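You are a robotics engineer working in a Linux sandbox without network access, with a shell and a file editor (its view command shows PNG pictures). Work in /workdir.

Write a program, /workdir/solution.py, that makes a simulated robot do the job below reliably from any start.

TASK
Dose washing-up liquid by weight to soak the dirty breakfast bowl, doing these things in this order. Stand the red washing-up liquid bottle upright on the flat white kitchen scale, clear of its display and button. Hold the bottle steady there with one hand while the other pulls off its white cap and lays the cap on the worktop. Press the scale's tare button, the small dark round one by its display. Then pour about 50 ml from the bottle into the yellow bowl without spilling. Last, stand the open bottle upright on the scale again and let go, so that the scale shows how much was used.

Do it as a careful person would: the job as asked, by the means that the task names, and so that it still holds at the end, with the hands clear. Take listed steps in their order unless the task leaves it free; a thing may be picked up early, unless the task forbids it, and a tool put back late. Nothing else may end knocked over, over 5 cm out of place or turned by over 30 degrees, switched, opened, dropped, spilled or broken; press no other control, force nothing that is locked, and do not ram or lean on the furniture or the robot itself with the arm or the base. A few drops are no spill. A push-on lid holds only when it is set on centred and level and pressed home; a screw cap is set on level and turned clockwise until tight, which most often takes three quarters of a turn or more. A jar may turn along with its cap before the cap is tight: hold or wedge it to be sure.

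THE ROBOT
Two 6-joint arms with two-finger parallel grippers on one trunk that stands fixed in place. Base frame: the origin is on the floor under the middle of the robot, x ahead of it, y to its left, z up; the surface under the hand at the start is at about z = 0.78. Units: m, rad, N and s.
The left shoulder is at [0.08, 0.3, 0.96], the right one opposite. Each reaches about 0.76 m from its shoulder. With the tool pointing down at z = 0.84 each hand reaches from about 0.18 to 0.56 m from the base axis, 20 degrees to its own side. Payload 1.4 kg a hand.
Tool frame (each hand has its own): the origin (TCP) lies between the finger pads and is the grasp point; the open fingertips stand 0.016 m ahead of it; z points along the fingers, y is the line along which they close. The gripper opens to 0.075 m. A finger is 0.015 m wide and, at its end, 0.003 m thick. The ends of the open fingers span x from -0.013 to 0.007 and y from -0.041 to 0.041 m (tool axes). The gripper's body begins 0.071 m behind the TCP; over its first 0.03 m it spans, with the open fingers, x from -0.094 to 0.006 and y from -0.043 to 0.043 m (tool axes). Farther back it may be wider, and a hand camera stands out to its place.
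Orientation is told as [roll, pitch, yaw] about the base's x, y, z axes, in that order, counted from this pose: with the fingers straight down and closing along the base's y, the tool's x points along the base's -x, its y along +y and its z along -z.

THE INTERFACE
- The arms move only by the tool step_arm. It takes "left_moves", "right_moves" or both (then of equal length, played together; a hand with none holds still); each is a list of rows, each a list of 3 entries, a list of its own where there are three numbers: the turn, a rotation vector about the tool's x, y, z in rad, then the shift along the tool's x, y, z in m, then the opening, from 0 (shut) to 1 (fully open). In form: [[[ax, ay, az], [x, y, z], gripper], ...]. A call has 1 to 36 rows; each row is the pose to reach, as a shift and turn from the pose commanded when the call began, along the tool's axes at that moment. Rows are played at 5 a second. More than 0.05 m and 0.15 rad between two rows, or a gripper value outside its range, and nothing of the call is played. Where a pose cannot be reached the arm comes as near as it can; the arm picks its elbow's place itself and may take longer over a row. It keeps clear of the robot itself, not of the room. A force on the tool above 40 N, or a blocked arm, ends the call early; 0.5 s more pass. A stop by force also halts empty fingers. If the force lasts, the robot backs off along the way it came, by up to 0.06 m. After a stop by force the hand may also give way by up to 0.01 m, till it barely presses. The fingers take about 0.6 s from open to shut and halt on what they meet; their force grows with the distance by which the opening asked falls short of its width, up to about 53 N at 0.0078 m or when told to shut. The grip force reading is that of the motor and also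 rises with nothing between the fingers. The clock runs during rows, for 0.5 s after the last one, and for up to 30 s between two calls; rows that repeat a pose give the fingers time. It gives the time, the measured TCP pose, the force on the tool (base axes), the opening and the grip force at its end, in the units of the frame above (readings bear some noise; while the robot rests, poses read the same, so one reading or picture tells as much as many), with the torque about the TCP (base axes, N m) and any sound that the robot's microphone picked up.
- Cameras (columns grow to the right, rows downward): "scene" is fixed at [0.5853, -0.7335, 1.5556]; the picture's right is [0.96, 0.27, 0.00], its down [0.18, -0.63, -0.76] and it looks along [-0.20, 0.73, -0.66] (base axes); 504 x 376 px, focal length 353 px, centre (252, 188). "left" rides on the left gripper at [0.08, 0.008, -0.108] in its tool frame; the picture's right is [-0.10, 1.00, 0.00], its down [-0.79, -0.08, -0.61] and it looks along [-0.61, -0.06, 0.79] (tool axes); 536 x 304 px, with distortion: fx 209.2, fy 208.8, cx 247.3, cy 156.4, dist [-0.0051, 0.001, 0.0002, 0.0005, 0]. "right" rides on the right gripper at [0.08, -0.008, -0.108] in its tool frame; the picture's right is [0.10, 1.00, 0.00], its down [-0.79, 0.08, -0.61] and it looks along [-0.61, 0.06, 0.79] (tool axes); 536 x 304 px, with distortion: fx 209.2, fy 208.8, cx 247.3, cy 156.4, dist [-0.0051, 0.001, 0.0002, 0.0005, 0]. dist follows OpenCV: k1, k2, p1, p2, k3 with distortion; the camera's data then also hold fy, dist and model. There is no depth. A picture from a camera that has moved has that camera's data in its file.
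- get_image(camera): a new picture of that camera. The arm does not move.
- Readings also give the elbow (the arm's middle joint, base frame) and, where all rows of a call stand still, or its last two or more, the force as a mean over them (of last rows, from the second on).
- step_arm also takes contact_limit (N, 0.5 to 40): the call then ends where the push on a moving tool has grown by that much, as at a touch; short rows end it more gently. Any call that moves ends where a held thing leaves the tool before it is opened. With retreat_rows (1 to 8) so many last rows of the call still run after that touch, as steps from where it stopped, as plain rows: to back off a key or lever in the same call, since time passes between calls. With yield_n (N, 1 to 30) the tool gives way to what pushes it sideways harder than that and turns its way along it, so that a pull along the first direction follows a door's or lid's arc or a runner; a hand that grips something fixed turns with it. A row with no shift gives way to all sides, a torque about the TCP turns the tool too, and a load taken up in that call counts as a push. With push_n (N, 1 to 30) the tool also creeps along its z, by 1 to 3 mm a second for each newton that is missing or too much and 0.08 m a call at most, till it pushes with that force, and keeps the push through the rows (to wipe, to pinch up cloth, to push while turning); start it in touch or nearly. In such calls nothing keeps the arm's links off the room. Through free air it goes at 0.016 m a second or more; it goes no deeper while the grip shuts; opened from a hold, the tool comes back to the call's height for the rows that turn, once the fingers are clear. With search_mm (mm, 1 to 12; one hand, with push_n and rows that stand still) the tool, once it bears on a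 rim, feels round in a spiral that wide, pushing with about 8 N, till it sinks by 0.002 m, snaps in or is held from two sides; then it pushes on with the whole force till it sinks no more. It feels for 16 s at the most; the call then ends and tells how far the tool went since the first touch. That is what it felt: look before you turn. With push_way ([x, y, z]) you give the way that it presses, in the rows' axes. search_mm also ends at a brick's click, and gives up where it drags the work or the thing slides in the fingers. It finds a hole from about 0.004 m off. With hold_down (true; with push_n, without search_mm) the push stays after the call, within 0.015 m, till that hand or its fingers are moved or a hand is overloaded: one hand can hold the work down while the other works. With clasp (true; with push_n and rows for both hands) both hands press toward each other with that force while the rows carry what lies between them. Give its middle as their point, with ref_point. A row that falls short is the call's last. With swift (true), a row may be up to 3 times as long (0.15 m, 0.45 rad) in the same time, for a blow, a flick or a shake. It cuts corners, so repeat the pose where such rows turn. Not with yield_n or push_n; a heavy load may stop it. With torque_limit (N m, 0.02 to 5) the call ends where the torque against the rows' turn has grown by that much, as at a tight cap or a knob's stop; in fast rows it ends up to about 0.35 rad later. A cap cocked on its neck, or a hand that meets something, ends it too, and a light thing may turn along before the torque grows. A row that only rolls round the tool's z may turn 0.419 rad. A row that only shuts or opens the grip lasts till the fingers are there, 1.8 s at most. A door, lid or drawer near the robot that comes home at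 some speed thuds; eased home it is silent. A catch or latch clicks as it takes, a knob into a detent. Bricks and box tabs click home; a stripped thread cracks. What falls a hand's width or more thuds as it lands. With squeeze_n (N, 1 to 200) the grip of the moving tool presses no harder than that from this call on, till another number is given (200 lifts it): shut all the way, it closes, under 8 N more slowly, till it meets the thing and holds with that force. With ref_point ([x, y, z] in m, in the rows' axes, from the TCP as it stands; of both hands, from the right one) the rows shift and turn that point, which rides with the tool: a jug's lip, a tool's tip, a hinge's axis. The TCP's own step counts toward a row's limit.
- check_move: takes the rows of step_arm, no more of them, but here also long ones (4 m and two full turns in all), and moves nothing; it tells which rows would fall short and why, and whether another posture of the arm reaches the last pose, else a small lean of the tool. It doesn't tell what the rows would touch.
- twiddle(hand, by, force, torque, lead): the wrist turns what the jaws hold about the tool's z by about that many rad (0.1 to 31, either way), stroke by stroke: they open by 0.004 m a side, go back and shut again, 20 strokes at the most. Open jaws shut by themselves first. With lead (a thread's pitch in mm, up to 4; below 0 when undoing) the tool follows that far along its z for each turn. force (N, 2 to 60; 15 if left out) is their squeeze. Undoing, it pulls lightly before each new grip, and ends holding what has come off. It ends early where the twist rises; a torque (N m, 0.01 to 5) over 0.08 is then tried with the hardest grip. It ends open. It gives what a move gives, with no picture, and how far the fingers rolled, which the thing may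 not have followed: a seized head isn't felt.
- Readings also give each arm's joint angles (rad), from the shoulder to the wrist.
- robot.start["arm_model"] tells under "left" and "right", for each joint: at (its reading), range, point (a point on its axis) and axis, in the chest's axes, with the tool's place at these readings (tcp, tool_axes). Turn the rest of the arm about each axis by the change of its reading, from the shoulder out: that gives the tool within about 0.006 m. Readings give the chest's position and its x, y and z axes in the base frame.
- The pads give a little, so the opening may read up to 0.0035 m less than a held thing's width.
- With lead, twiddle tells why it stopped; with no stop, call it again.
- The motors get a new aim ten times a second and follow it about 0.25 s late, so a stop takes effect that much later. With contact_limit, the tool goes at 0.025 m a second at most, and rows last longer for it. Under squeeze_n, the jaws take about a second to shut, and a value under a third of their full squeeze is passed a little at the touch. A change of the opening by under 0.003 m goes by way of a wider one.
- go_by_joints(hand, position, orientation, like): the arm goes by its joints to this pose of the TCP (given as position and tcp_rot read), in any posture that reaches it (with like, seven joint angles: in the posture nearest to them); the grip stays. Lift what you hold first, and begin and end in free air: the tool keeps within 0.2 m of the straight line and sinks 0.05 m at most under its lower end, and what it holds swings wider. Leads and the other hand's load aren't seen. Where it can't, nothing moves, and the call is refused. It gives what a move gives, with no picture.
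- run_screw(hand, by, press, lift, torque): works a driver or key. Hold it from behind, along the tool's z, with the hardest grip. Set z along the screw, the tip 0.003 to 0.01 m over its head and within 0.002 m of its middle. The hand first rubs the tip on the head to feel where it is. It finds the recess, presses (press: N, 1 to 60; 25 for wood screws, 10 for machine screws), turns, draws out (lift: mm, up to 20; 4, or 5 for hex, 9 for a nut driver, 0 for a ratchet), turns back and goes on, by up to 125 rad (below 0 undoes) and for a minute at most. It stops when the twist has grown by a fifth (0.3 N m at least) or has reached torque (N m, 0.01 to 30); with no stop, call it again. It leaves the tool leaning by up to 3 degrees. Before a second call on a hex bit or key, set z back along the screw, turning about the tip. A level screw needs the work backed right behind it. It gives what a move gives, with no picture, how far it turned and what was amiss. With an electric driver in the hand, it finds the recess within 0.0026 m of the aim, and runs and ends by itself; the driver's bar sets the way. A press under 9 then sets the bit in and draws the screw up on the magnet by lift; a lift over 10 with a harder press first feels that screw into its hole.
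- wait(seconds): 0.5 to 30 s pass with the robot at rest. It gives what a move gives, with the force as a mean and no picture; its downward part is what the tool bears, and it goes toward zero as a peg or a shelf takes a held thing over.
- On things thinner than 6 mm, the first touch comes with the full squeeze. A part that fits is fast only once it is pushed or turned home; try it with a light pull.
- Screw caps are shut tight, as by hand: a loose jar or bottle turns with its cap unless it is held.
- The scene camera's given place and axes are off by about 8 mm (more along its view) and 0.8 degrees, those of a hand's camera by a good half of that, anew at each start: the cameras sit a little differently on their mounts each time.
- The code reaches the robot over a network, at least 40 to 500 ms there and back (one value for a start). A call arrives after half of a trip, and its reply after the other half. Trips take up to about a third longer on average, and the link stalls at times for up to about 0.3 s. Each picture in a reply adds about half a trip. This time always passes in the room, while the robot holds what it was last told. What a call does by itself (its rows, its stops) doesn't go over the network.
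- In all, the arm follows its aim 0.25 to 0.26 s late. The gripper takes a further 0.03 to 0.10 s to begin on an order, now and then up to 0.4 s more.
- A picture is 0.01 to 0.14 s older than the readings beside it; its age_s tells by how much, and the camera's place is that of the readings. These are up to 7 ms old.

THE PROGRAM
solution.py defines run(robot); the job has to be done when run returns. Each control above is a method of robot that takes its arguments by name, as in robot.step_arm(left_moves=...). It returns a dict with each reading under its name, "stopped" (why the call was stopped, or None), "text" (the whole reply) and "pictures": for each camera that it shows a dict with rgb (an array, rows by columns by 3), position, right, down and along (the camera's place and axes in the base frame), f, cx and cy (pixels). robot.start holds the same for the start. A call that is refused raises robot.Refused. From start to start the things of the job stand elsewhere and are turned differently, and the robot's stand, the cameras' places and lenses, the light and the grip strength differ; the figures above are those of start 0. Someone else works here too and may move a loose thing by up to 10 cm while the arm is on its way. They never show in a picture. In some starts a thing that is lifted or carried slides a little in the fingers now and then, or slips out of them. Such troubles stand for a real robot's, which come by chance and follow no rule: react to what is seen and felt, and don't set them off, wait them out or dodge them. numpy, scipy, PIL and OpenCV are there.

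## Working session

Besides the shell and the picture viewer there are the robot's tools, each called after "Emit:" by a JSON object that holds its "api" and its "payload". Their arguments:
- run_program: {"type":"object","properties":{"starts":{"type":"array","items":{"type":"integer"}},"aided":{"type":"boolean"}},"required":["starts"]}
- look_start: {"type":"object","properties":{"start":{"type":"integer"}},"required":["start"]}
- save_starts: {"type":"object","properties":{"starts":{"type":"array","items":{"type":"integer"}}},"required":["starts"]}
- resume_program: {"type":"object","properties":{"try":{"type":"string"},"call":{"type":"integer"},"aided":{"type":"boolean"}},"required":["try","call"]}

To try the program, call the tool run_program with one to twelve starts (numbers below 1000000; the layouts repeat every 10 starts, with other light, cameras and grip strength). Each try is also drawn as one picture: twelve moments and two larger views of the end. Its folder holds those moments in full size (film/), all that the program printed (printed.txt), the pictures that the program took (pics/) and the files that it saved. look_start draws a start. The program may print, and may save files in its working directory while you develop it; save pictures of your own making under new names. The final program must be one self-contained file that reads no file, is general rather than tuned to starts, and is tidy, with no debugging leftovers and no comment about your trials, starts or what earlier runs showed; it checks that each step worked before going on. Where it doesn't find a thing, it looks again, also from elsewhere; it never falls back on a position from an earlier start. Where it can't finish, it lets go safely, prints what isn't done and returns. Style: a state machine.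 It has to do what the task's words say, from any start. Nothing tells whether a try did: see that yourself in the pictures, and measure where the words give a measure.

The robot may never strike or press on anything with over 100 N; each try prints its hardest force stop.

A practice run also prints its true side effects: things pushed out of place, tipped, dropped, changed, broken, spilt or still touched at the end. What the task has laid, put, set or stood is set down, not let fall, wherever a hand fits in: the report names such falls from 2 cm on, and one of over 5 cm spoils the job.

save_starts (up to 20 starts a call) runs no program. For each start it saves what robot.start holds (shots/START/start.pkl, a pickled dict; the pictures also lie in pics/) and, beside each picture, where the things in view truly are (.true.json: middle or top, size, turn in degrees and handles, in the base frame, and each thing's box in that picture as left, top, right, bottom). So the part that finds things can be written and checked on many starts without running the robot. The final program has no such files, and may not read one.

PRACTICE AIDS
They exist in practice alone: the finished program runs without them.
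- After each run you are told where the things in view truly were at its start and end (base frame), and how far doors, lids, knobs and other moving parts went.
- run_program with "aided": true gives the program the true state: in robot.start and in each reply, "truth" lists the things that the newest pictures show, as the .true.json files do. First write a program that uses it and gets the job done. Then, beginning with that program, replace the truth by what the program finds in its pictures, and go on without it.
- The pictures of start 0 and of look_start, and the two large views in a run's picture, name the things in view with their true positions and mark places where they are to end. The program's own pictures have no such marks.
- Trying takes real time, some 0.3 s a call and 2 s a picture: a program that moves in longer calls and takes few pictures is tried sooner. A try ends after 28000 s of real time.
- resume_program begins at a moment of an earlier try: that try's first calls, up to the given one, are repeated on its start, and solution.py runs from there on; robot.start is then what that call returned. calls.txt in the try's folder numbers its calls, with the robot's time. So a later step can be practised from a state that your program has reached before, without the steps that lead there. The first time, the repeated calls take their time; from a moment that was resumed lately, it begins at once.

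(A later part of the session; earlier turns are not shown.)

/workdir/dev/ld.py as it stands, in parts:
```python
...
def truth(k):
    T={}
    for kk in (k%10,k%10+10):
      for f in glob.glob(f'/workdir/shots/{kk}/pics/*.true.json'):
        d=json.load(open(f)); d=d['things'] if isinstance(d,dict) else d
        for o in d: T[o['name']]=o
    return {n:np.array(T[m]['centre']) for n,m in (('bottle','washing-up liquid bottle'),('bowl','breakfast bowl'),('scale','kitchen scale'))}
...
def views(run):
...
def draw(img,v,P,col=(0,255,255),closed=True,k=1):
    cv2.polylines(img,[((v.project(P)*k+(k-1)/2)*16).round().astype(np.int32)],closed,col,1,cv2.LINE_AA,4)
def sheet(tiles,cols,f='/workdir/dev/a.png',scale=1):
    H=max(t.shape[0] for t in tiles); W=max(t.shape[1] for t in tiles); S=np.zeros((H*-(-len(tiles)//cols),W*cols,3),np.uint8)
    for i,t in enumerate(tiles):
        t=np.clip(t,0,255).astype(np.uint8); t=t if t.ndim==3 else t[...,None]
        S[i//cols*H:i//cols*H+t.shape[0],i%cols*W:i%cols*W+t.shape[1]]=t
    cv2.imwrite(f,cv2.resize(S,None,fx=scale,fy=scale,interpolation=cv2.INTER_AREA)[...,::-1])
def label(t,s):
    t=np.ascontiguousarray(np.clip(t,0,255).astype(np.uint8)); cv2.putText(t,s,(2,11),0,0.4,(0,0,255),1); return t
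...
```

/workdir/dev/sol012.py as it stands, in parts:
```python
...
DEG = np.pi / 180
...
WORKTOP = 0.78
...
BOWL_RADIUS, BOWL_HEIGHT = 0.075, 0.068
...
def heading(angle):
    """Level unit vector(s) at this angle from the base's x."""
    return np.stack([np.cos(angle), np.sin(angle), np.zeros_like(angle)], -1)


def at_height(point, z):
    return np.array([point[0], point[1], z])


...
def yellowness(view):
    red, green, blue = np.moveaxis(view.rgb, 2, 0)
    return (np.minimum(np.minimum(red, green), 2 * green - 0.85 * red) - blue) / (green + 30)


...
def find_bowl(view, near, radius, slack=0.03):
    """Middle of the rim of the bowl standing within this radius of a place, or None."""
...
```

```bash
cd /workdir && cat src/e_arm.py; cat dev/t30.py; cat dev/ld.py
```

```text
# ---------------------------------------------------------------- arms

class Setback(Exception):
    """A step did not go as planned."""


class Arm:
    """One arm: its readings, the pose last commanded, and its ways of moving."""

    def __init__(self, robot, side, readings):
        self.robot, self.side, self.readings = robot, side, readings
        self.inward = -1 if side == "left" else 1
        self.model = Kinematics(robot.start["arm_model"][side], np.array(robot.start["chest position"]))
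        self.camera = View(robot.start["pictures"][side]).seen_from(*self.pose)
        self.commanded = self.pose
        self.opening = 1.0
        self.load = 0.0
        self.mount = None
        self.other = None

    @property
    def position(self):
        return np.array(self.readings[self.side + "_position"])

    @property
    def pose(self):
        turned = Rotation.from_euler("xyz", self.readings[self.side + "_tcp_rot"]).as_matrix()
        return self.position, turned @ FINGERS_DOWN

    @property
    def gap(self):
        return self.readings[self.side + "_finger_gap"]

    @property
    def spheres(self):
        return self.model.spheres(self.angles(self.pose), self.gap)

    def holds(self, width):
        return self.opening == 0 and abs(self.gap - width) < 0.005

    def angles(self, pose):
        q = self.model.solve(*pose)
        if q is None:
            raise Setback(f"a pose is out of the {self.side} arm's reach")
        return q

    def clearance(self, q, gap, obstacles, floor):
        spheres = self.model.spheres(q, gap)
        return min(gap_between(spheres, obstacles), (spheres[:, 2] - spheres[:, 3]).min() - floor)

    def strain(self, poses, gap, obstacles, floor, room=0.025):
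        """Zero where all poses are easy, more near joint limits or obstacles, infinite where one cannot be taken."""
        angles = [self.model.solve(*pose) for pose in poses]
        margin = min(self.model.margin(q) for q in angles)
        clearance = min(self.clearance(q, gap, obstacles, floor) for q in angles) if margin > 0.04 else -1
        return np.inf if clearance < 0 else 6 * max(0, 0.22 - margin) + 100 * max(0, room - clearance)

    def look(self, subject=None):
        view = View(self.robot.get_image(camera=self.side)["pictures"][self.side])
        position, axes = self.pose
        if self.mount is None and self.opening == 1:
            self.mount = fit_mount(view.seen_from(position, axes))
        if self.mount is not None:
            view = view.moved(axes @ self.mount[:3], axes @ self.mount[3:])
        view.hide_own_hand(position, axes, self.gap)
        view.hide_spheres(self.other.spheres, subject)
        return view

    def lookout(self, inward=25 * DEG, dip=70 * DEG):
        """A pose above everything on the worktop, from which the camera overlooks it."""
        yaw = self.inward * inward
        return at_height(self.model.root + 0.2 * heading(yaw), WORKTOP + 0.3), aim(yaw, dip)

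    def joint_way(self, stations, stride=0.04, swing=0.13):
        """Poses along straight lines in joint space, from the commanded pose through these joint angles."""
        way = []
        for start, goal in zip([self.angles(self.commanded), *stations], stations):
            count, excess = 0, 2
            while excess > 1:
                count = int(count * excess) + 1
                leg = [self.model.pose(q) for q in np.linspace(start, goal, count + 1)]
                excess = max(max(np.linalg.norm(b[0] - a[0]) / stride, np.linalg.norm(turn_vector(a[1].T @ b[1])) / swing)
                             for a, b in zip(leg, leg[1:]))
            way += leg[1:]
        return way

    def way_through(self, poses, lift, stride=0.04):
        """The commands that take the soft arm through these poses while it lifts so many newtons."""
        return self.joint_way([self.model.preload(self.angles(pose), lift) for pose in poses], stride)

    def follow(self, way):
        """Play a list of poses, and return what was heard meanwhile."""
        return " ".join(play({self: way[i:i + 36]}) for i in range(0, len(way), 36))

    def go(self, *poses, lift=0.0, stride=0.04):
        return self.follow(self.way_through(poses, self.load + lift, stride))

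    def slide(self, pose, stride=0.02):
        """Go to a pose in a straight line, as far as that lies within reach."""
        *line, _ = between(self.pose, pose, stride, 0.08)
        return self.go(*[step for step in line if self.model.solve(*step) is not None], pose)

    def settle(self, pose, tolerance=0.002, stride=0.015):
        """Go straight to a nearby pose, correcting for sag and friction until the readings agree."""
        for _ in range(3):
            position, axes = self.pose
            goal = self.commanded[0] + pose[0] - position, self.commanded[1] @ axes.T @ pose[1]
            self.follow(self.way_through(between(self.commanded, goal, stride), 0))
            if np.linalg.norm(self.position - pose[0]) < tolerance:
                break

    def travel(self, pose, obstacles):
        """Go to a distant pose with an unloaded arm, over the obstacles where the direct way is not clear."""
        start, goal = self.angles(self.pose), self.angles(pose)
        raised, high = np.array([0, -0.3, 0, 0, 0, 0]), self.angles(self.lookout())

        def clearance(q):
            return self.clearance(q, self.gap, obstacles, SCALE_TOP)

        routes = ([goal], [goal + raised / 2, goal], [start + raised, goal], [goal + raised, goal],
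                  [start + raised, goal + raised, goal], [high, goal], [start + raised, high, goal + raised, goal])
        enough = min(0.05, clearance(start) - 0.005, clearance(goal) - 0.005)
        room = [min(enough, *(clearance(q) for leg in zip([start, *route], route) for q in np.linspace(*leg, 12)))
                for route in routes]
        if max(room) < min(enough, 0.01):
            raise Setback(f"the {self.side} arm finds no clear way")
        self.follow(self.joint_way([self.model.preload(q, 0) for q in routes[np.argmax(room)]]))

    def rise(self, height):
        """Go straight up, levelling the fingers only as far as the wrist demands."""
        position, axes = self.commanded
        across = heading(self.model.bearing(position) + np.pi / 2)
        way = []
        for z in np.arange(position[2] + 0.02, height + 0.02, 0.02):
            for lean in (0, 0.03, 0.06, 0.09, 0.12):
                pose = at_height(position, z), turn(-lean * across) @ axes
                if self.model.margin(self.model.solve(*pose)) > 0.05:
                    way.append(pose)
                    axes = pose[1]
                    break
            else:
                break
        self.follow(way)

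    def touch_down(self, lowest, step=0.007):
        """Sink in short steps until the hand stops following, and return what was heard.

        Friction swallows the first steps after a change of direction, so only a later halt counts.
        """
        heard, heights = "", [self.position[2]]
        while heights[-1] > lowest and len(heights) < 16:
            position, axes = self.commanded
            heard += self.follow(self.way_through([(position - step * UP, axes)], 0, 0.004))
            heights.append(self.position[2])
            under_way = heights[0] - heights[-1] > step or len(heights) > 5
            if under_way and len(heights) > 2 and heights[-3] - heights[-1] < 0.75 * step:
                return heard
        raise Setback(f"the {self.side} hand felt nothing under it")

    def grip(self, opening):
        if opening != self.opening:
            self.opening = opening
            self.follow([self.commanded])

    def let_go(self, opening=1.0):
        """Take the tension out of the arm, so that it stays where it is, and open the fingers."""
        self.load = 0.0
        self.go(self.pose, stride=0.015)
        self.grip(opening)

    def back_off(self, distance=0.085):
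        """Draw the hand back on the level, against the way that the fingers point."""
        position, axes = self.pose
        self.slide((position - distance * unit(at_height(axes[:, 2], 0)) + 0.015 * UP, axes), 0.012)


def play(ways):
    """Play a list of poses for each moving arm, and return what was heard."""
    moves, length = {}, max(map(len, ways.values()))
    for arm, way in ways.items():
        start, axes = arm.commanded
        moves[arm.side + "_moves"] = [[turn_vector(axes.T @ pose[1]).tolist(), (axes.T @ (pose[0] - start)).tolist(),
                                       arm.opening] for pose in way + way[-1:] * (length - len(way))]
    arm = next(iter(ways))
    reply = arm.robot.step_arm(**moves)
    arm.readings.update(reply)
    trouble = reply["stopped"] or ("out of reach" in reply["text"] and "the arm fell short")
    for arm, way in ways.items():
        arm.commanded = arm.pose if trouble else way[-1]
    if trouble:
        raise Setback(trouble)
    return " ".join(line for line in reply["text"].splitlines() if line.startswith("heard"))


# ---------------------------------------------------------------- planning

def easiest(options, purpose):
    """The plan with the least cost among pairs of cost and plan."""
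    cost, plan = min(options, key=lambda option: option[0])
    if cost == np.inf:
        raise Setback(f"no posture serves to {purpose}")
    return plan


# How high a hand takes the bottle, how wide that is there, the open fingers' gap, and their best turn inward and dip.
Style = namedtuple("Style", "height width gap slant dip")
CARRYING = Style(0.108, BOTTLE_WIDTH, FULL_GAP, 10 * DEG, 14 * DEG)
STEADYING = Style(0.088, BOTTLE_WIDTH, FULL_GAP, 45 * DEG, 14 * DEG)
UNCAPPING = Style(0.207, CAP_WIDTH, 0.054, 35 * DEG, 22 * DEG)


class Grasp:
    """A way to take hold of the standing bottle from the side, so high above its foot."""

    def __init__(self, height, yaw, dip):
        self.height, self.yaw, self.dip = height, yaw, dip

    @classmethod
    def plan(cls, arm, foot, style, obstacles):
        """The grasp that comes nearest to a style without straining the arm."""
        def option(slant, dip):
            grasp = cls(style.height, arm.model.bearing(foot) + arm.inward * slant, dip)
            poses = [grasp.pose(foot, UP, back) for back in (0, 0.04, 0.085)] + [grasp.pose(foot + 0.07 * UP, UP)]
            strain = arm.strain(poses, style.gap, obstacles, foot[2] - 0.01)
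            return strain + abs(slant - style.slant) + 3 * abs(dip - style.dip), grasp

        return easiest([option(slant * DEG, style.dip + extra * DEG)
                        for slant in range(-60, 61, 5) for extra in (-6, -3, 0, 3, 6)], "grasp the bottle")

    def pose(self, foot, axis, back=0.0):
        """The tool's pose this far short of the grasp, with the fingers alongside the bottle's axis."""
        ahead = heading(self.yaw)
        square = unit(axis - ahead * (axis @ ahead))
        return foot + self.height * axis - back * ahead, turn_between(UP, square) @ aim(self.yaw, self.dip)

    def viewpoint(self, arm, foot, back, height, obstacles):
        """A pose behind and above the grasp, from which the camera takes in the bottle."""
        def option(swerve, extra):
            yaw, dip = self.yaw + swerve, self.dip + 2 * max(0, height - 0.13) + extra
            pose = foot + max(height, self.height) * UP - back * heading(yaw), aim(yaw, dip)
            return arm.strain([pose], FULL_GAP, obstacles, foot[2]) + 2 * abs(swerve) + 2 * abs(extra), pose

        return easiest([option(swerve * DEG, extra * DEG) for swerve in range(-30, 31, 5) for extra in range(-10, 31, 5)],
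                       "look at the bottle")


class Hold:
    """How the bottle sits in a hand that has just closed on it, and how much too high that hand reads."""

    def __init__(self, arm, grasp, foot):
        self.arm, self.height = arm, grasp.height
        self.axes = turn([0, 0, -grasp.yaw]) @ arm.pose[1]
        self.excess = (arm.position[2] - grasp.height - foot[2]) * UP

    def pose(self, foot, turned):
        return foot + self.height * turned[:, 2] + self.excess, turned @ self.axes

    def upright(self, foot, yaw):
        return self.pose(foot, turn([0, 0, yaw]))

    def bottle(self, pose=None):
        """The bottle's foot and axis with the tool at this pose, or where it is now."""
        position, axes = pose or self.arm.pose
        axis = axes @ self.axes.T @ UP
        return position - self.excess - self.height * axis, axis


class Pour:
    """A way to tip the held bottle over the bowl: towards this heading, with the hand raised round it by spin."""

    LIP = np.array([0.012, 0.0, BOTTLE_HEIGHT])

    def __init__(self, hold, rim, towards, spin):
        self.hold, self.rim, self.towards, self.spin = hold, rim, towards, spin

    @classmethod
    def plan(cls, hold, rim):
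        def option(offset, spin):
            pour = cls(hold, rim, hold.arm.model.bearing(rim) + offset, spin)
            poses = [pour.pose(tilt * DEG) for tilt in (0, 30, 60, 85, 105)]
            strain = hold.arm.strain(poses, BOTTLE_WIDTH, bowl_spheres(rim), SCALE_TOP)
            return strain + abs(offset - 75 * DEG) + abs(spin - 35 * DEG), pour

        return easiest([option(offset * DEG, spin * DEG) for offset in range(30, 151, 15) for spin in (25, 35, 45, 55)],
                       "pour")

    def pose(self, tilt):
        """The tool's pose with the lip above the bowl's middle, as low as the bottle clears the rim."""
        leaning = turn([0, 0, self.towards]) @ turn([0, tilt, 0])
        lip = self.rim + UP * np.interp(tilt / DEG, [0, 30, 60, 80], [0.25, 0.235, 0.155, 0.07])
        return self.hold.pose(lip - leaning @ self.LIP, leaning @ turn([0, 0, self.spin - np.pi / 2]))

    def watch_pose(self, arm):
        """A pose for the other hand from which its camera sees the bowl's floor and the bottle's neck."""
        poses = [self.pose(tilt * DEG) for tilt in (60, 80, 100)]
        obstacles = np.vstack([bottle_spheres(*self.hold.bottle(pose)) for pose in poses]
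                              + [arm.other.model.spheres(arm.other.angles(pose), BOTTLE_WIDTH) for pose in poses])
        necks = [foot + 0.19 * axis for foot, axis in map(self.hold.bottle, poses)]
        sights = np.vstack([self.rim + BOWL_RADIUS * heading(np.arange(0, 360, 30) * DEG), necks])
        camera = arm.camera.moved(0)
        camera.hidden = np.pad(np.zeros_like(camera.hidden[2:, 2:]), 1, constant_values=1)
        camera.hide_own_hand(np.zeros(3), np.eye(3), 0)
        leeway = cv2.distanceTransform((camera.hidden == 0).astype(np.uint8), cv2.DIST_L2, 3)

        def option(around, elevation, distance, aside, roll):
            outward = np.cos(elevation) * heading(self.towards + around) + np.sin(elevation) * UP
            in_tool = camera.axes @ unit([aside, -0.2, 1])
            axes = turn(roll * outward) @ turn_between(in_tool, -outward)
            position = self.rim + distance * outward - axes @ camera.place
            cost = arm.strain([(position, axes)], 0, obstacles, self.rim[2] + 0.02, 0.05)
            if cost < np.inf:
                cramped = max(0, 30 - sample(leeway, camera.project((sights - position) @ axes)).min())
                cost += 0.08 * cramped + 10 * distance - 4 * elevation + 0.3 * abs(around)
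            return cost, (position, axes)

        choices = grid(np.arange(-60, 61, 20) * DEG, np.array([46, 52, 58]) * DEG, [0.22, 0.26, 0.3, 0.35],
                       [-0.6, -0.4, 0.4, 0.6], np.arange(0, 360, 20) * DEG)
        return easiest([option(*choice) for choice in choices.reshape(-1, 5)], "watch the bowl")


exec(open('/workdir/dev/ld.py').read())
G={'009_start14':dict(zip(range(121,149,2),(4,9,18,30,39,44,51,56,62,66,70,75,80,87))),'015_start3':dict(zip(range(177,235,3),(0,1,3,4,7,9,12,15,19,23,30,34,39,45,49,54,58,62,67,72))),'012_start0':{150:64},'012_start3':{181:33,187:57}}
for run in G:
  print(run)
  for v in views(run):
    n=v.i if run>'011' else v.n
    if n not in G[run] or v.cam!='left': continue
    C=truth(v.start)['bowl']; rim=find_bowl(v,C,.1); p=pool_volume(v,rim)
    if not p: continue
    P=rim-.052*UP+grid(*[np.arange(-.07,.07,.001)]*2,[0])[:,:,0]; px=v.project(P); c=sample(v.rgb,px); blue=(sample(blueness(v),px)>.05).astype(np.uint8)
    d=cv2.distanceTransform(blue,cv2.DIST_L2,3); core=c[d>.4*d.max()]; m=np.median(core,0); el=np.arcsin(unit(v.place-rim)[2])/DEG
    print(G[run][n],np.round(pool_volume.q[:2],4),m.round(),'G/B %.3f'%(m[1]/m[2]),'el %.0f'%el,'rim',rim.round(4))
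import glob,pickle,sys,time,json,os
for f in sorted(glob.glob('/workdir/src/*.py')): exec(compile(open(f).read(),f,'exec'))
np.set_printoptions(precision=4,suppress=True,linewidth=200)
def truth(k):
    T={}
    for kk in (k%10,k%10+10):
      for f in glob.glob(f'/workdir/shots/{kk}/pics/*.true.json'):
        d=json.load(open(f)); d=d['things'] if isinstance(d,dict) else d
        for o in d: T[o['name']]=o
    return {n:np.array(T[m]['centre']) for n,m in (('bottle','washing-up liquid bottle'),('bowl','breakfast bowl'),('scale','kitchen scale'))}
def hpose(st,h): return np.array(st[h+'_position']),Rotation.from_euler('xyz',st[h+'_tcp_rot']).as_matrix()@FINGERS_DOWN
_d=pickle.load(open('/workdir/shots/0/start.pkl','rb')); KIN={h:Kinematics(_d['arm_model'][h],np.array([0,0,.96])) for h in('left','right')}
def views(run):
    L=pickle.load(open(f'/workdir/runs/{run}/log.pkl','rb')); mount={}; out=[]; states={}; notes={}
    if os.path.exists(f'/workdir/runs/{run}/trace.txt'):
        for l in open(f'/workdir/runs/{run}/trace.txt'):
            if '==' in l: cur=l.split()[3]
            else: states.setdefault(int(l.split()[0][1:]),cur); notes.setdefault(int(l.split()[0][1:]),[]).append(l.strip())
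    for i,d in enumerate(L):
        if i==0 or not d.get('pictures'): continue
        for c,pic in d['pictures'].items():
            v=View(pic,c=='scene'); st=d['state']
            if c!='scene':
                p,R=hpose(st,c)
                if 'mount' in d and d['mount'][c].any(): mount[c]=d['mount'][c]
                if mount.get(c) is None and st[c+'_finger_gap']>0.074: mount[c]=fit_mount(v.seen_from(p,R))
                if mount.get(c) is not None: v=v.moved(R@mount[c][:3],R@mount[c][3:])
                v.hide_own_hand(p,R,st[c+'_finger_gap']); v.tool=(p,R)
            for h in KIN:
                if h!=c: v.hide_spheres(KIN[h].spheres(KIN[h].solve(*hpose(st,h)),st[h+'_finger_gap']),np.array(d['known']['washing-up liquid bottle']['centre'])+.065*UP if c!='scene' and d.get('known') and states.get(i)!='DOSE' else None)
            v.cam=c; v.i=i; v.state=states.get(i); v.notes=notes.get(i,[]); v.n=d.get('n',i+1); v.d=d; v.run=run; v.start=int(run.split('start')[1]); out.append(v)
    return out
def draw(img,v,P,col=(0,255,255),closed=True,k=1):
    cv2.polylines(img,[((v.project(P)*k+(k-1)/2)*16).round().astype(np.int32)],closed,col,1,cv2.LINE_AA,4)
def sheet(tiles,cols,f='/workdir/dev/a.png',scale=1):
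    H=max(t.shape[0] for t in tiles); W=max(t.shape[1] for t in tiles); S=np.zeros((H*-(-len(tiles)//cols),W*cols,3),np.uint8)
    for i,t in enumerate(tiles):
        t=np.clip(t,0,255).astype(np.uint8); t=t if t.ndim==3 else t[...,None]
        S[i//cols*H:i//cols*H+t.shape[0],i%cols*W:i%cols*W+t.shape[1]]=t
    cv2.imwrite(f,cv2.resize(S,None,fx=scale,fy=scale,interpolation=cv2.INTER_AREA)[...,::-1])
def label(t,s):
    t=np.ascontiguousarray(np.clip(t,0,255).astype(np.uint8)); cv2.putText(t,s,(2,11),0,0.4,(0,0,255),1); return t
G1=[f'010_start{s}' for s in (0,1,2,3,5,6,7,8,9,11)]
```

```bash
cd /workdir && cat src/c_view.py
```

```text
# ---------------------------------------------------------------- pictures

class View:
    """A white-balanced picture with its camera, which may be off by `slack` rad.  `hidden` marks covered pixels."""

    def __init__(self, picture, fixed=False):
        self.fixed, self.slack = fixed, 0.02 if fixed else 0.07
        rgb = np.asarray(picture["rgb"], np.float32)
        pale = rgb.min(2) * (rgb.max(2) < 252)
        white = np.median(rgb[pale >= np.percentile(pale, 85)], axis=0) + 1
        self.rgb = np.minimum(rgb * (white.min() / white), 255 * white.min() / white.max())
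        self.place = np.array(picture["position"], float)
        self.axes = Rotation.from_matrix(np.array([picture[k] for k in ("right", "down", "along")]).T).as_matrix()
        self.focal = np.array([picture["f"], picture.get("fy", picture["f"])])
        self.centre = np.array([picture["cx"], picture["cy"]]) - 0.5
        self.distortion = picture.get("dist", [0.0] * 5)
        self.hidden = np.zeros(self.rgb.shape[:2], np.float32)

    def project(self, points):
        local = (points - self.place) @ self.axes
        x, y = np.moveaxis(local[..., :2] / np.maximum(local[..., 2:], 1e-3), -1, 0)
        k1, k2, p1, p2, _ = self.distortion
        x, y = np.clip(x, -9, 9), np.clip(y, -9, 9)
        r2 = np.minimum(x * x + y * y, 3)
        gain = 1 + k1 * r2 + k2 * r2 * r2
        bent = [x * gain + 2 * p1 * x * y + p2 * (r2 + 2 * x * x), y * gain + p1 * (r2 + 2 * y * y) + 2 * p2 * x * y]
        return np.stack(bent, -1) * self.focal + self.centre

    def shows(self, pixels):
        size = np.array(self.rgb.shape[1::-1])
        return ((pixels > 2) & (pixels < size - 3)).all(-1) & (sample(self.hidden, pixels) < 0.5)

    def moved(self, shift, rotation=(0, 0, 0)):
        view = copy.copy(self)
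        view.place, view.axes = self.place + shift, turn(rotation) @ self.axes
        return view

    def seen_from(self, position, axes):
        """The same view, with the camera's place and axes told in a tool's frame."""
        view = copy.copy(self)
        view.place, view.axes = axes.T @ (self.place - position), axes.T @ self.axes
        return view

    def placed(self, point, z, known=None):
        """A distant point found in this view, put at its known height.

        The fixed camera is surest of the direction.  A hand's camera only confirms a known place that lies near.
        """
        sight = point - self.place
        if self.fixed:
            return point + sight * (z - point[2]) / sight[2]
        return known if known is not None and np.linalg.norm(point - known) < 0.09 else at_height(point, z)

    def hide_own_hand(self, position, axes, gap):
        finger = 1e-3 * np.array([(6, 0, 16), (6, 3.5, 16), (-9, 0, 12), (6, 8, -11), (6, 26, -52), (6, 26, -65),
                                  (-45, 0, -40), (-45, 26, -65), (6, 0, -65), (-45, 0, -65)]) + [0, gap / 2, 0]
        body = grid([0.006, -0.06], [-0.043, 0.043], [-0.062, -0.085]).reshape(-1, 3)
        for part in (finger, finger * [1, -1, 1], body):
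            outline = cv2.convexHull(self.project(position + part @ axes.T).round().astype(np.int32))
            cv2.fillConvexPoly(self.hidden, outline, 1)
            cv2.polylines(self.hidden, [outline], True, 1, 7)

    def hide_spheres(self, spheres, subject=None):
        """Mark what these spheres cover; with a subject, only those that lie in front of it."""
        depths = (spheres[:, :3] - self.place) @ self.axes[:, 2]
        limit = np.inf if subject is None else np.linalg.norm(subject - self.place)
        for sphere, pixel, depth in zip(spheres, self.project(spheres[:, :3]), depths):
            if depth > 0.1 and np.linalg.norm(sphere[:3] - self.place) < limit:
                cv2.circle(self.hidden, (int(pixel[0]), int(pixel[1])), int(self.focal[0] * sphere[3] / depth), 1, -1)


def sample(image, pixels):
    """Bilinear values of an image at an array of pixel places."""
    flat = pixels.reshape(-1, 2)
    padded = np.zeros((-(-len(flat) // 1024) * 1024, 2), np.float32)
    padded[:len(flat)] = flat
    values = cv2.remap(image, padded.reshape(-1, 1024, 2), None, cv2.INTER_LINEAR, borderMode=cv2.BORDER_REPLICATE)
    return values.reshape((-1,) + image.shape[2:])[:len(flat)].reshape(pixels.shape[:-1] + image.shape[2:])


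def find_edges(image, pixels, normals, reach, sign=0):
    """The strongest edge along each normal (rising, falling or either), and its contrast."""
    offsets = np.arange(-reach - 1, reach + 1.01, 0.25)
    profile = sample(image, pixels[:, None] + offsets[None, :, None] * normals[:, None])
    step, offsets = profile[:, 8:] - profile[:, :-8], offsets[4:-4]
    step = np.reshape(sign, (-1, 1)) * step if np.any(sign) else np.sqrt((step ** 2).reshape(step.shape[:2] + (-1,)).mean(2))
    best = (step * (1 - 0.3 * (offsets / reach) ** 2)).argmax(1)
    contrast = step[np.arange(len(step)), best] * ((best > 0) & (best < len(offsets) - 1))
    return pixels + offsets[best][:, None] * normals, contrast


def softened(misses):
    """Misses scaled so that stray large ones count little in a least-squares fit."""
    return np.sign(misses) * np.sqrt(np.log1p(misses ** 2))


def fit_outline(view, outline, spread, passes):
    """Fit a shape's parameters to the edges in a picture.

    outline(x) gives points of the shape's contour and their outward directions, and spread how far each
    parameter may stray from zero.  Each pass is a function that finds and weights edges near the contour.
    Blur may push all edges outward alike, which is fitted too.
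    Returns the parameters, which points lie on an edge, and which are in sight.
    """
    def misses(x):
        return ((view.project(outline(x[:-1])[0]) - edges) * normals).sum(1) + x[-1]

    x = np.zeros(len(spread) + 1)
    for number, search in enumerate(passes):
        points, outward = outline(x[:-1])
        pixels = view.project(points)
        normals, in_sight = unit(view.project(points + 1e-4 * outward) - pixels), view.shows(pixels)
        edges, weights = search(pixels, normals)
        weights = np.sqrt(weights * in_sight * view.shows(edges))
        noise, bleed = (0.4, 0.1) if number >= len(passes) - 2 else (1.5, 0.5)
        scales = np.r_[spread, bleed]
        x = least_squares(lambda x: np.r_[weights * softened(misses(x) / noise), x / scales], x,
                          x_scale=scales, ftol=1e-4).x
        fit_outline.dbg=(view.project(outline(x[:-1])[0]),edges,weights>0,x)
    return x[:-1], (weights > 0) & (np.abs(misses(x)) < 1.0), in_sight


def edge_search(image, reach, sign, least, weights=1.0):
    def search(pixels, normals):
        edges, contrast = find_edges(image, pixels, normals, reach, sign)
        return edges, (contrast > least) * weights
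    return search


def seen_mean(view, values, pixels):
    """Mean of the values whose pixels are in sight (over the last axis), and their share."""
    seen = view.shows(pixels)
    return (values * seen).sum(-1) / np.maximum(seen.sum(-1), 1), seen.mean(-1)


def fit_mount(view):
    """Shift and turn of a hand camera on its mount, from the outline of the open fingers; all in the tool's frame."""
    outline = np.array([((6, 41.6, 11), (6, 45.5, -11.2)), ((6, 45.5, -11.2), (6, 62.3, -51)),
                        ((6, 62.7, -55), (6, 62.5, -63)), ((-27, 37.5, -15), (-12, 37.5, 4.5))]) * 1e-3
    points, normals = [], []
    for side in (1, -1):
        for a, b in outline * [1, side, 1]:
            along = unit(view.project(b) - view.project(a))
            points += [a + share * (b - a) for share in (0.15, 0.38, 0.62, 0.85)]
            normals += [side * np.array([along[1], -along[0]])] * 4
        points += [[0.006, side * 0.0393, 0.016]] * 3
        normals += [[0.0, -1.0]] * 3
    points, normals, grey = np.array(points), np.array(normals), view.rgb.mean(2)
    shifts = 1e-3 * grid(np.arange(-12, 13, 1.5), np.arange(-12, 13, 1.5), np.arange(-18, 19, 2)).reshape(-1, 3)
    shifts = shifts @ view.axes.T
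    pixels, levelled = view.project(points[None] - shifts[:, None]), np.clip(grey, 30, 130)
    scores = (sample(levelled, pixels + 3 * normals) - sample(levelled, pixels - 3 * normals)).mean(1)
    mount = np.r_[shifts[scores.argmax()], 0, 0, 0]

    def misses(x):
        return ((view.moved(x[:3], x[3:]).project(points) - edges) * normals).sum(1)[contrast > 15]

    for reach in (5, 3):
        edges, contrast = find_edges(grey, view.moved(mount[:3], mount[3:]).project(points), normals, reach, 1)
        mount = least_squares(lambda x: np.r_[misses(x) / 0.5, x[:3] / 0.008, x[3:] / 0.003], mount,
                              loss="soft_l1", x_scale=0.003).x
    return mount if (np.abs(misses(mount)) < 1).sum() > 0.5 * len(points) else None
```

```bash
cd /workdir && cat > dev/t31.py <<'EOF'
exec(open('/workdir/dev/ld.py').read())
G={'009_start14':dict(zip(range(117,149,2),(0,1,4,9,18,30,39,44,51,56,62,66,70,75,80,87))),'015_start3':dict(zip(range(177,235,3),(0,1,3,4,7,9,12,15,19,23,30,34,39,45,49,54,58,62,67,72)))}
tiles=[]
for run in list(G)+['012_start0','012_start2','012_start3','012_start5']:
  print(run)
  for v in views(run):
    n=v.i if run>'011' else v.n
    if v.cam!='left': continue
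    if run in G and n not in G[run]: continue
    if run not in G and v.state!='DOSE': continue
    C=truth(v.start)['bowl']; t=time.time(); rim=find_bowl(v,C,.13)
    print(n,G.get(run,{}).get(n),None if rim is None else (rim-at_height(C,WORKTOP+BOWL_HEIGHT)).round(4),'%.1fs'%(time.time()-t))
    if rim is None or n%8==0:
        img=np.ascontiguousarray(v.rgb*(1-.4*v.hidden[...,None])).astype(np.uint8)
        if rim is not None: draw(img,v,rim+BOWL_RADIUS*heading(np.arange(0,360,5)*DEG))
        tiles.append(label(img,f'{run} {n}'))
sheet(tiles[:12],3)
EOF
python3 dev/t31.py
```

```text
009_start14
117 0 [ 0.011  -0.005   0.0054] 0.1s
119 1 [ 0.0113 -0.0053  0.0051] 0.1s
121 4 [ 0.0113 -0.0051  0.0052] 0.1s
123 9 [ 0.0111 -0.0048  0.0055] 0.1s
125 18 [ 0.0111 -0.0049  0.0055] 0.1s
127 30 [ 0.0111 -0.0049  0.0055] 0.1s
129 39 [ 0.011  -0.0047  0.006 ] 0.1s
131 44 [ 0.0112 -0.0047  0.0057] 0.1s
133 51 [ 0.0113 -0.005   0.0055] 0.1s
135 56 [ 0.0113 -0.005   0.0054] 0.1s
137 62 [ 0.0114 -0.0052  0.0054] 0.1s
139 66 [ 0.0115 -0.0052  0.0049] 0.1s
141 70 [ 0.0114 -0.005   0.0057] 0.1s
143 75 [ 0.0116 -0.0053  0.0055] 0.1s
145 80 [ 0.0114 -0.0049  0.0059] 0.1s
147 87 [ 0.0115 -0.0048  0.0059] 0.1s
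015_start3
177 0 [-0.0034 -0.0126  0.0193] 0.1s
180 1 [-0.0032 -0.0126  0.0193] 0.1s
183 3 [-0.0031 -0.0126  0.0194] 0.1s
186 4 [-0.003  -0.0124  0.0193] 0.1s
189 7 [-0.0031 -0.0125  0.0194] 0.1s
192 9 [-0.0027 -0.0125  0.0187] 0.1s
195 12 None 0.1s
198 15 [-0.0026 -0.0125  0.0188] 0.1s
201 19 [-0.0025 -0.0122  0.019 ] 0.1s
204 23 [-0.0027 -0.0121  0.0192] 0.1s
207 30 [-0.0028 -0.0118  0.0196] 0.1s
210 34 [-0.0027 -0.0119  0.0195] 0.1s
213 39 [-0.0025 -0.0121  0.0192] 0.1s
216 45 [-0.0026 -0.0119  0.0195] 0.1s
219 49 [-0.0025 -0.0121  0.019 ] 0.1s
222 54 [-0.0024 -0.0119  0.0192] 0.1s
225 58 [-0.0024 -0.0119  0.0191] 0.1s
228 62 [-0.0024 -0.012   0.019 ] 0.1s
231 67 [-0.0022 -0.0121  0.019 ] 0.1s
234 72 [-0.0021 -0.012   0.0192] 0.1s
012_start0
119 None [ 0.005  -0.007   0.0191] 0.1s
122 None [ 0.0054 -0.0077  0.0183] 0.1s
124 None [ 0.0054 -0.0076  0.0185] 0.1s
126 None [ 0.0052 -0.0075  0.0186] 0.1s
128 None [ 0.0053 -0.0076  0.0186] 0.1s
130 None [ 0.0054 -0.0071  0.0189] 0.1s
132 None [ 0.0055 -0.0074  0.0185] 0.1s
134 None [ 0.0055 -0.0077  0.0183] 0.1s
136 None [ 0.0055 -0.0076  0.0184] 0.1s
138 None [ 0.0054 -0.0074  0.0188] 0.1s
141 None [ 0.0055 -0.0077  0.0186] 0.1s
144 None [ 0.0058 -0.0077  0.0188] 0.1s
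147 None [ 0.0063 -0.0084  0.0181] 0.1s
150 None [ 0.0066 -0.0083  0.0183] 0.1s
012_start2
115 None [-0.0026  0.0049  0.0067] 0.1s
118 None [-0.0027  0.0059  0.0075] 0.1s
120 None [-0.0015  0.0052  0.0039] 0.1s
122 None [-0.0018  0.0054  0.0047] 0.1s
124 None [-0.0017  0.0054  0.0054] 0.1s
126 None [-0.0016  0.0052  0.0045] 0.1s
128 None [-0.0015  0.0053  0.0045] 0.1s
130 None [-0.0019  0.0053  0.0049] 0.1s
132 None [-0.0016  0.0053  0.0043] 0.1s
135 None [-0.0013  0.0051  0.0029] 0.1s
138 None [-0.0023  0.0057  0.0065] 0.1s
141 None [-0.0018  0.0055  0.0052] 0.1s
144 None [-0.0017  0.0056  0.0055] 0.1s
147 None [-0.0011  0.0057  0.0045] 0.1s
012_start3
159 None [-0.0031 -0.012   0.0179] 0.1s
162 None [-0.0031 -0.0116  0.0164] 0.1s
164 None [-0.003  -0.0117  0.0163] 0.1s
166 None [-0.0029 -0.0118  0.0161] 0.1s
168 None [-0.003  -0.0114  0.0165] 0.1s
170 None [-0.0028 -0.0112  0.0167] 0.1s
172 None [-0.0029 -0.0111  0.0167] 0.1s
174 None [-0.0028 -0.0111  0.0168] 0.1s
176 None [-0.0029 -0.011   0.0168] 0.1s
178 None [-0.0028 -0.0111  0.0167] 0.1s
181 None [-0.0029 -0.0117  0.0159] 0.1s
184 None [-0.0028 -0.0115  0.0161] 0.1s
187 None [-0.0027 -0.0115  0.016 ] 0.1s
190 None [-0.0027 -0.0113  0.0163] 0.1s
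193 None [-0.0026 -0.0112  0.0165] 0.1s
196 None [-0.0026 -0.011   0.0162] 0.1s
199 None [-0.0026 -0.0109  0.0163] 0.1s
202 None [-0.0025 -0.0112  0.016 ] 0.1s
012_start5
116 None [-0.0043 -0.0029  0.0083] 0.1s
119 None [-0.0039 -0.0034  0.007 ] 0.1s
121 None [-0.0039 -0.0032  0.007 ] 0.1s
123 None [-0.0038 -0.0035  0.0066] 0.1s
125 None [-0.0039 -0.0031  0.0072] 0.1s
127 None [-0.0038 -0.0034  0.0068] 0.1s
129 None [-0.0038 -0.0033  0.0068] 0.1s
131 None [-0.0037 -0.0037  0.0064] 0.1s
133 None [-0.004  -0.0033  0.0074] 0.1s
135 None [-0.0034 -0.0035  0.0066] 0.1s
137 None [-0.0035 -0.0037  0.0064] 0.1s
140 None [-0.0035 -0.0036  0.0064] 0.1s
143 None [-0.0034 -0.0029  0.0068] 0.1s
146 None [-0.0033 -0.0032  0.0062] 0.1s
149 None [-0.0035 -0.0029  0.0069] 0.1s
```

View /workdir/dev/a.png

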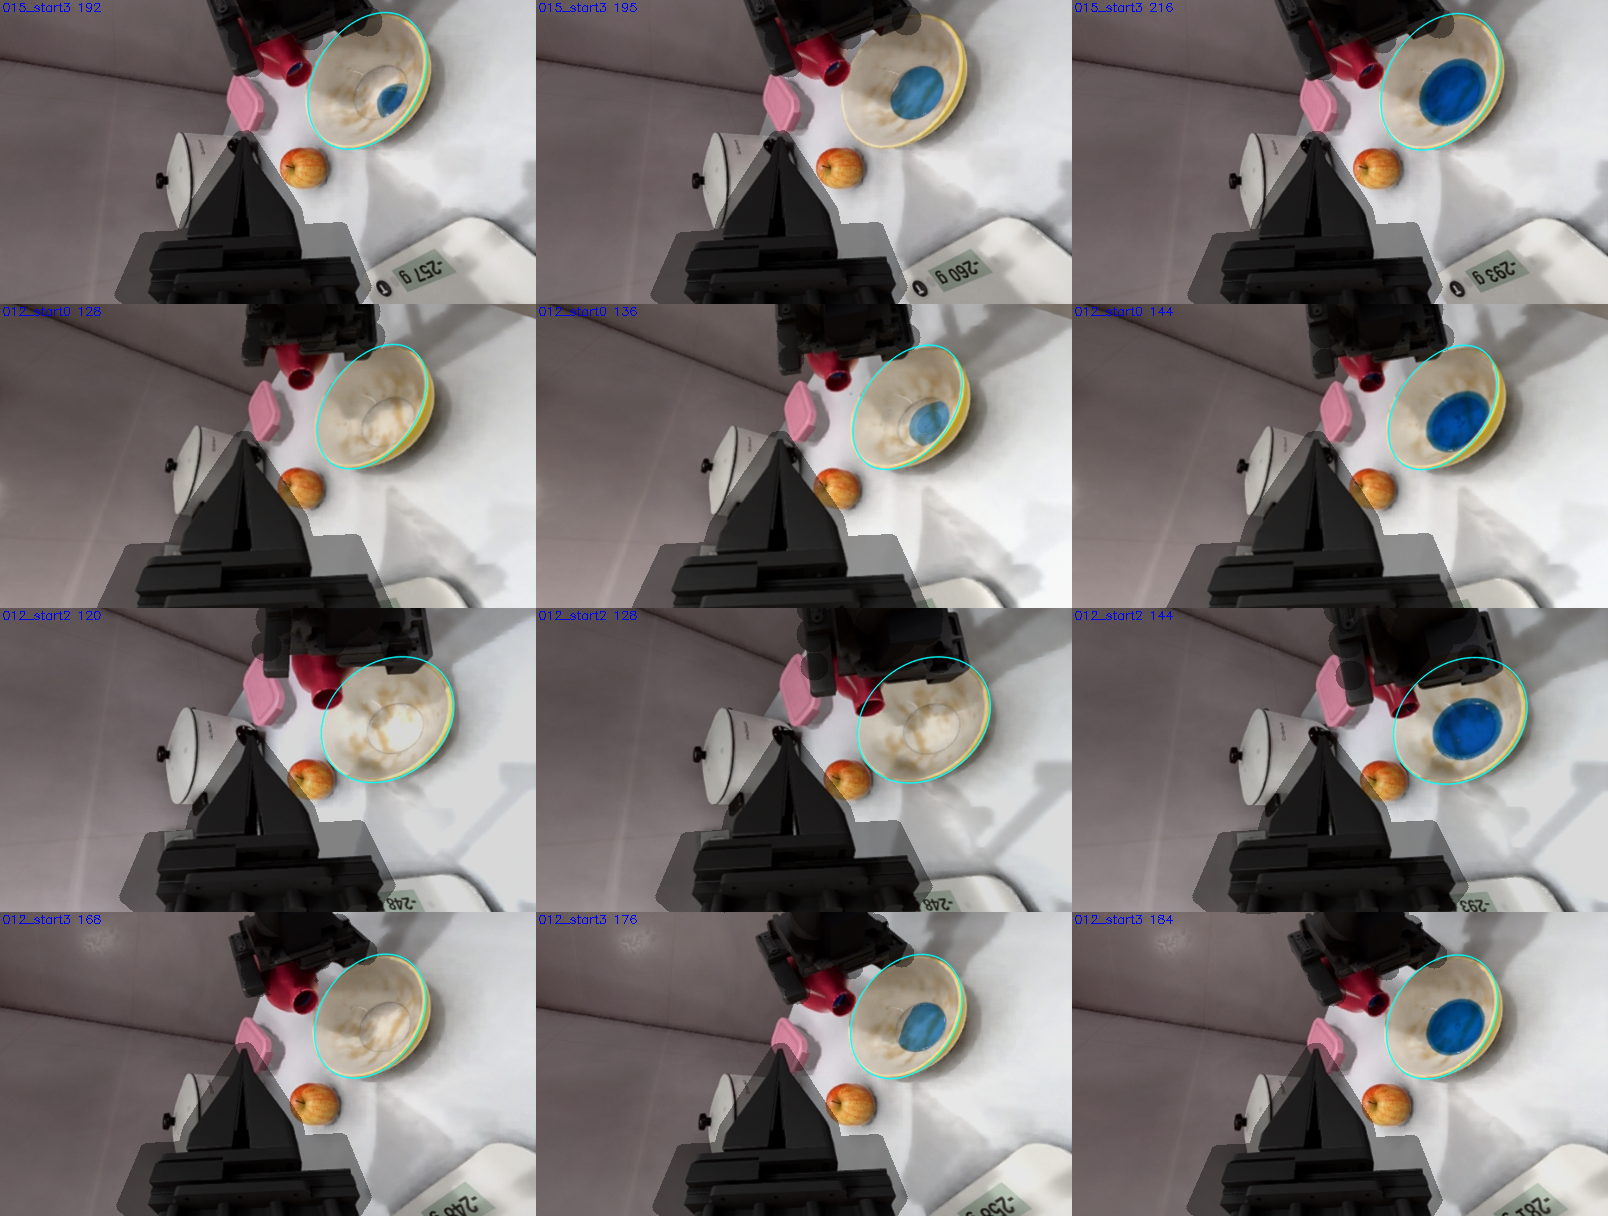

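```bash
cd /workdir && cat > dev/t32.py <<'EOF'
exec(open('/workdir/dev/ld.py').read())
_fo=fit_outline
def fit_outline(*a):
    x,m,s=_fo(*a); print('   x',x.round(3),m.sum(),s.sum()); return x,m,s
_bp=best_places
def best_places(p,s,l):
    b=_bp(p,s,l); print(s.max(),[(x-at_height(C,WORKTOP+BOWL_HEIGHT)).round(3) for x in b]); return b
for run,ns in (('015_start3',(192,195,198)),('012_start2',(120,144)),('012_start0',(128,)),('012_start5',(125,))):
 for v in views(run):
  if v.i in ns:
    C=truth(v.start)['bowl']; print(run,v.i); rim=find_bowl(v,C,.13)
EOF
python3 dev/t32.py
```

```text
015_start3 192
1.0360326656542327 [array([ 0.01 , -0.02 ,  0.015]), array([ 0.01, -0.04,  0.  ]), array([-0.01 , -0.01 ,  0.015]), array([-0.03, -0.04,  0.  ])]
   x [-0.007 -0.     0.    -0.036 -0.004] 42 66
   x [-0.007  0.02   0.015 -0.034 -0.009] 39 66
   x [ 0.007 -0.002  0.004 -0.068 -0.066] 60 67
   x [ 0.014  0.011  0.006 -0.049 -0.038] 14 61
015_start3 195
1.0900445160112882 [array([ 0.01 , -0.02 ,  0.015]), array([ 0.02, -0.04,  0.  ]), array([ 0.02 , -0.05 , -0.015]), array([-0.01 , -0.06 , -0.015])]
   x [-0.006 -0.    -0.001 -0.047  0.011] 38 67
   x [-0.012  0.015  0.01  -0.055  0.046] 36 66
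   x [-0.012  0.025  0.025 -0.057  0.047] 37 66
   x [ 0.006 -0.004 -0.003  0.039  0.005] 12 64
015_start3 198
1.09513283177426 [array([ 0.01 , -0.02 ,  0.015]), array([ 0.02, -0.04,  0.  ]), array([ 0.02 , -0.05 , -0.015]), array([-0.01 , -0.01 ,  0.015])]
   x [-0.005 -0.001 -0.002 -0.057  0.009] 37 67
   x [-0.011  0.011  0.009 -0.021  0.034] 35 65
   x [-0.012  0.025  0.025 -0.054  0.039] 37 66
   x [ 0.007 -0.002  0.004 -0.07  -0.062] 60 67
012_start2 120
1.0184689521789552 [array([ 0.01 , -0.01 , -0.015]), array([-0.   ,  0.01 ,  0.015]), array([-0., -0.,  0.]), array([-0.01 , -0.   , -0.015])]
   x [-0.012  0.015  0.019  0.003 -0.069] 54 68
   x [-0.002 -0.004 -0.011  0.005 -0.071] 54 68
   x [-0.002  0.006  0.006 -0.009 -0.046] 53 68
   x [ 0.008  0.005  0.019 -0.003 -0.07 ] 55 68
012_start2 144
0.9743024826049804 [array([ 0.01 , -0.   , -0.015]), array([0.01, 0.01, 0.  ]), array([-0.01 ,  0.01 ,  0.015]), array([-0.  , -0.01,  0.  ])]
   x [-0.012  0.006  0.021 -0.013 -0.043] 49 67
   x [-0.01  -0.006  0.002 -0.009 -0.068] 42 67
   x [ 0.008 -0.004 -0.009 -0.013 -0.05 ] 50 67
   x [-0.002  0.016  0.006 -0.01  -0.049] 50 67
012_start0 128
1.0981246948242187 [array([ 0.01 , -0.02 ,  0.015]), array([ 0.02, -0.03,  0.  ]), array([ 0.01 , -0.   ,  0.015]), array([ 0.  , -0.01,  0.  ])]
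   x [-0.005  0.012  0.004 -0.047 -0.096] 67 71
   x [-0.015  0.023  0.019 -0.047 -0.094] 67 71
   x [-0.005 -0.007  0.004 -0.048 -0.095] 67 70
   x [ 0.005  0.002  0.018 -0.049 -0.093] 66 71
012_start5 125
1.0708987956576876 [array([-0.01 ,  0.01 ,  0.015]), array([ 0.   , -0.02 , -0.015]), array([-0.01, -0.01,  0.  ]), array([ 0.01, -0.01,  0.  ])]
   x [ 0.006 -0.013 -0.008 -0.037  0.023] 59 67
   x [-0.004  0.017  0.023 -0.036  0.026] 57 67
   x [ 0.006  0.007  0.007 -0.038  0.025] 58 67
   x [-0.014  0.007  0.008 -0.034  0.026] 59 67
```

```bash
cd /workdir && cat > dev/t33.py <<'EOF'
exec(open('/workdir/dev/ld.py').read())
tiles=[]
_fo=fit_outline
def fit_outline(*a):
    x,m,s=_fo(*a); print('   x',x.round(3),m.sum(),s.sum())
    P,E,W,_=fit_outline.dbg; k=4
    img=cv2.resize(v.rgb.astype(np.uint8) if len(tiles)%2==0 else cv2.cvtColor(np.clip(yellowness(v)*500+20,0,255).astype(np.uint8),cv2.COLOR_GRAY2RGB),None,fx=k,fy=k,interpolation=cv2.INTER_CUBIC)
    for p,e,w in zip(P,E,W):
        cv2.circle(img,tuple((p*k+1.5).round().astype(int)),1,(0,0,255),-1)
        if w: cv2.circle(img,tuple((e*k+1.5).round().astype(int)),3,(255,0,0),1)
    tiles.append(img[0:160*k,290*k:450*k]); return x,m,s
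for v in views('015_start3'):
  if v.i==195:
    C=truth(v.start)['bowl']; rim=find_bowl(v,C,.13)
sheet(tiles[:2],2)
EOF
python3 dev/t33.py
```

```text
   x [-0.006 -0.    -0.001 -0.047  0.011] 38 67
   x [-0.012  0.015  0.01  -0.055  0.046] 36 66
   x [-0.012  0.025  0.025 -0.057  0.047] 37 66
   x [ 0.006 -0.004 -0.003  0.039  0.005] 12 64
```

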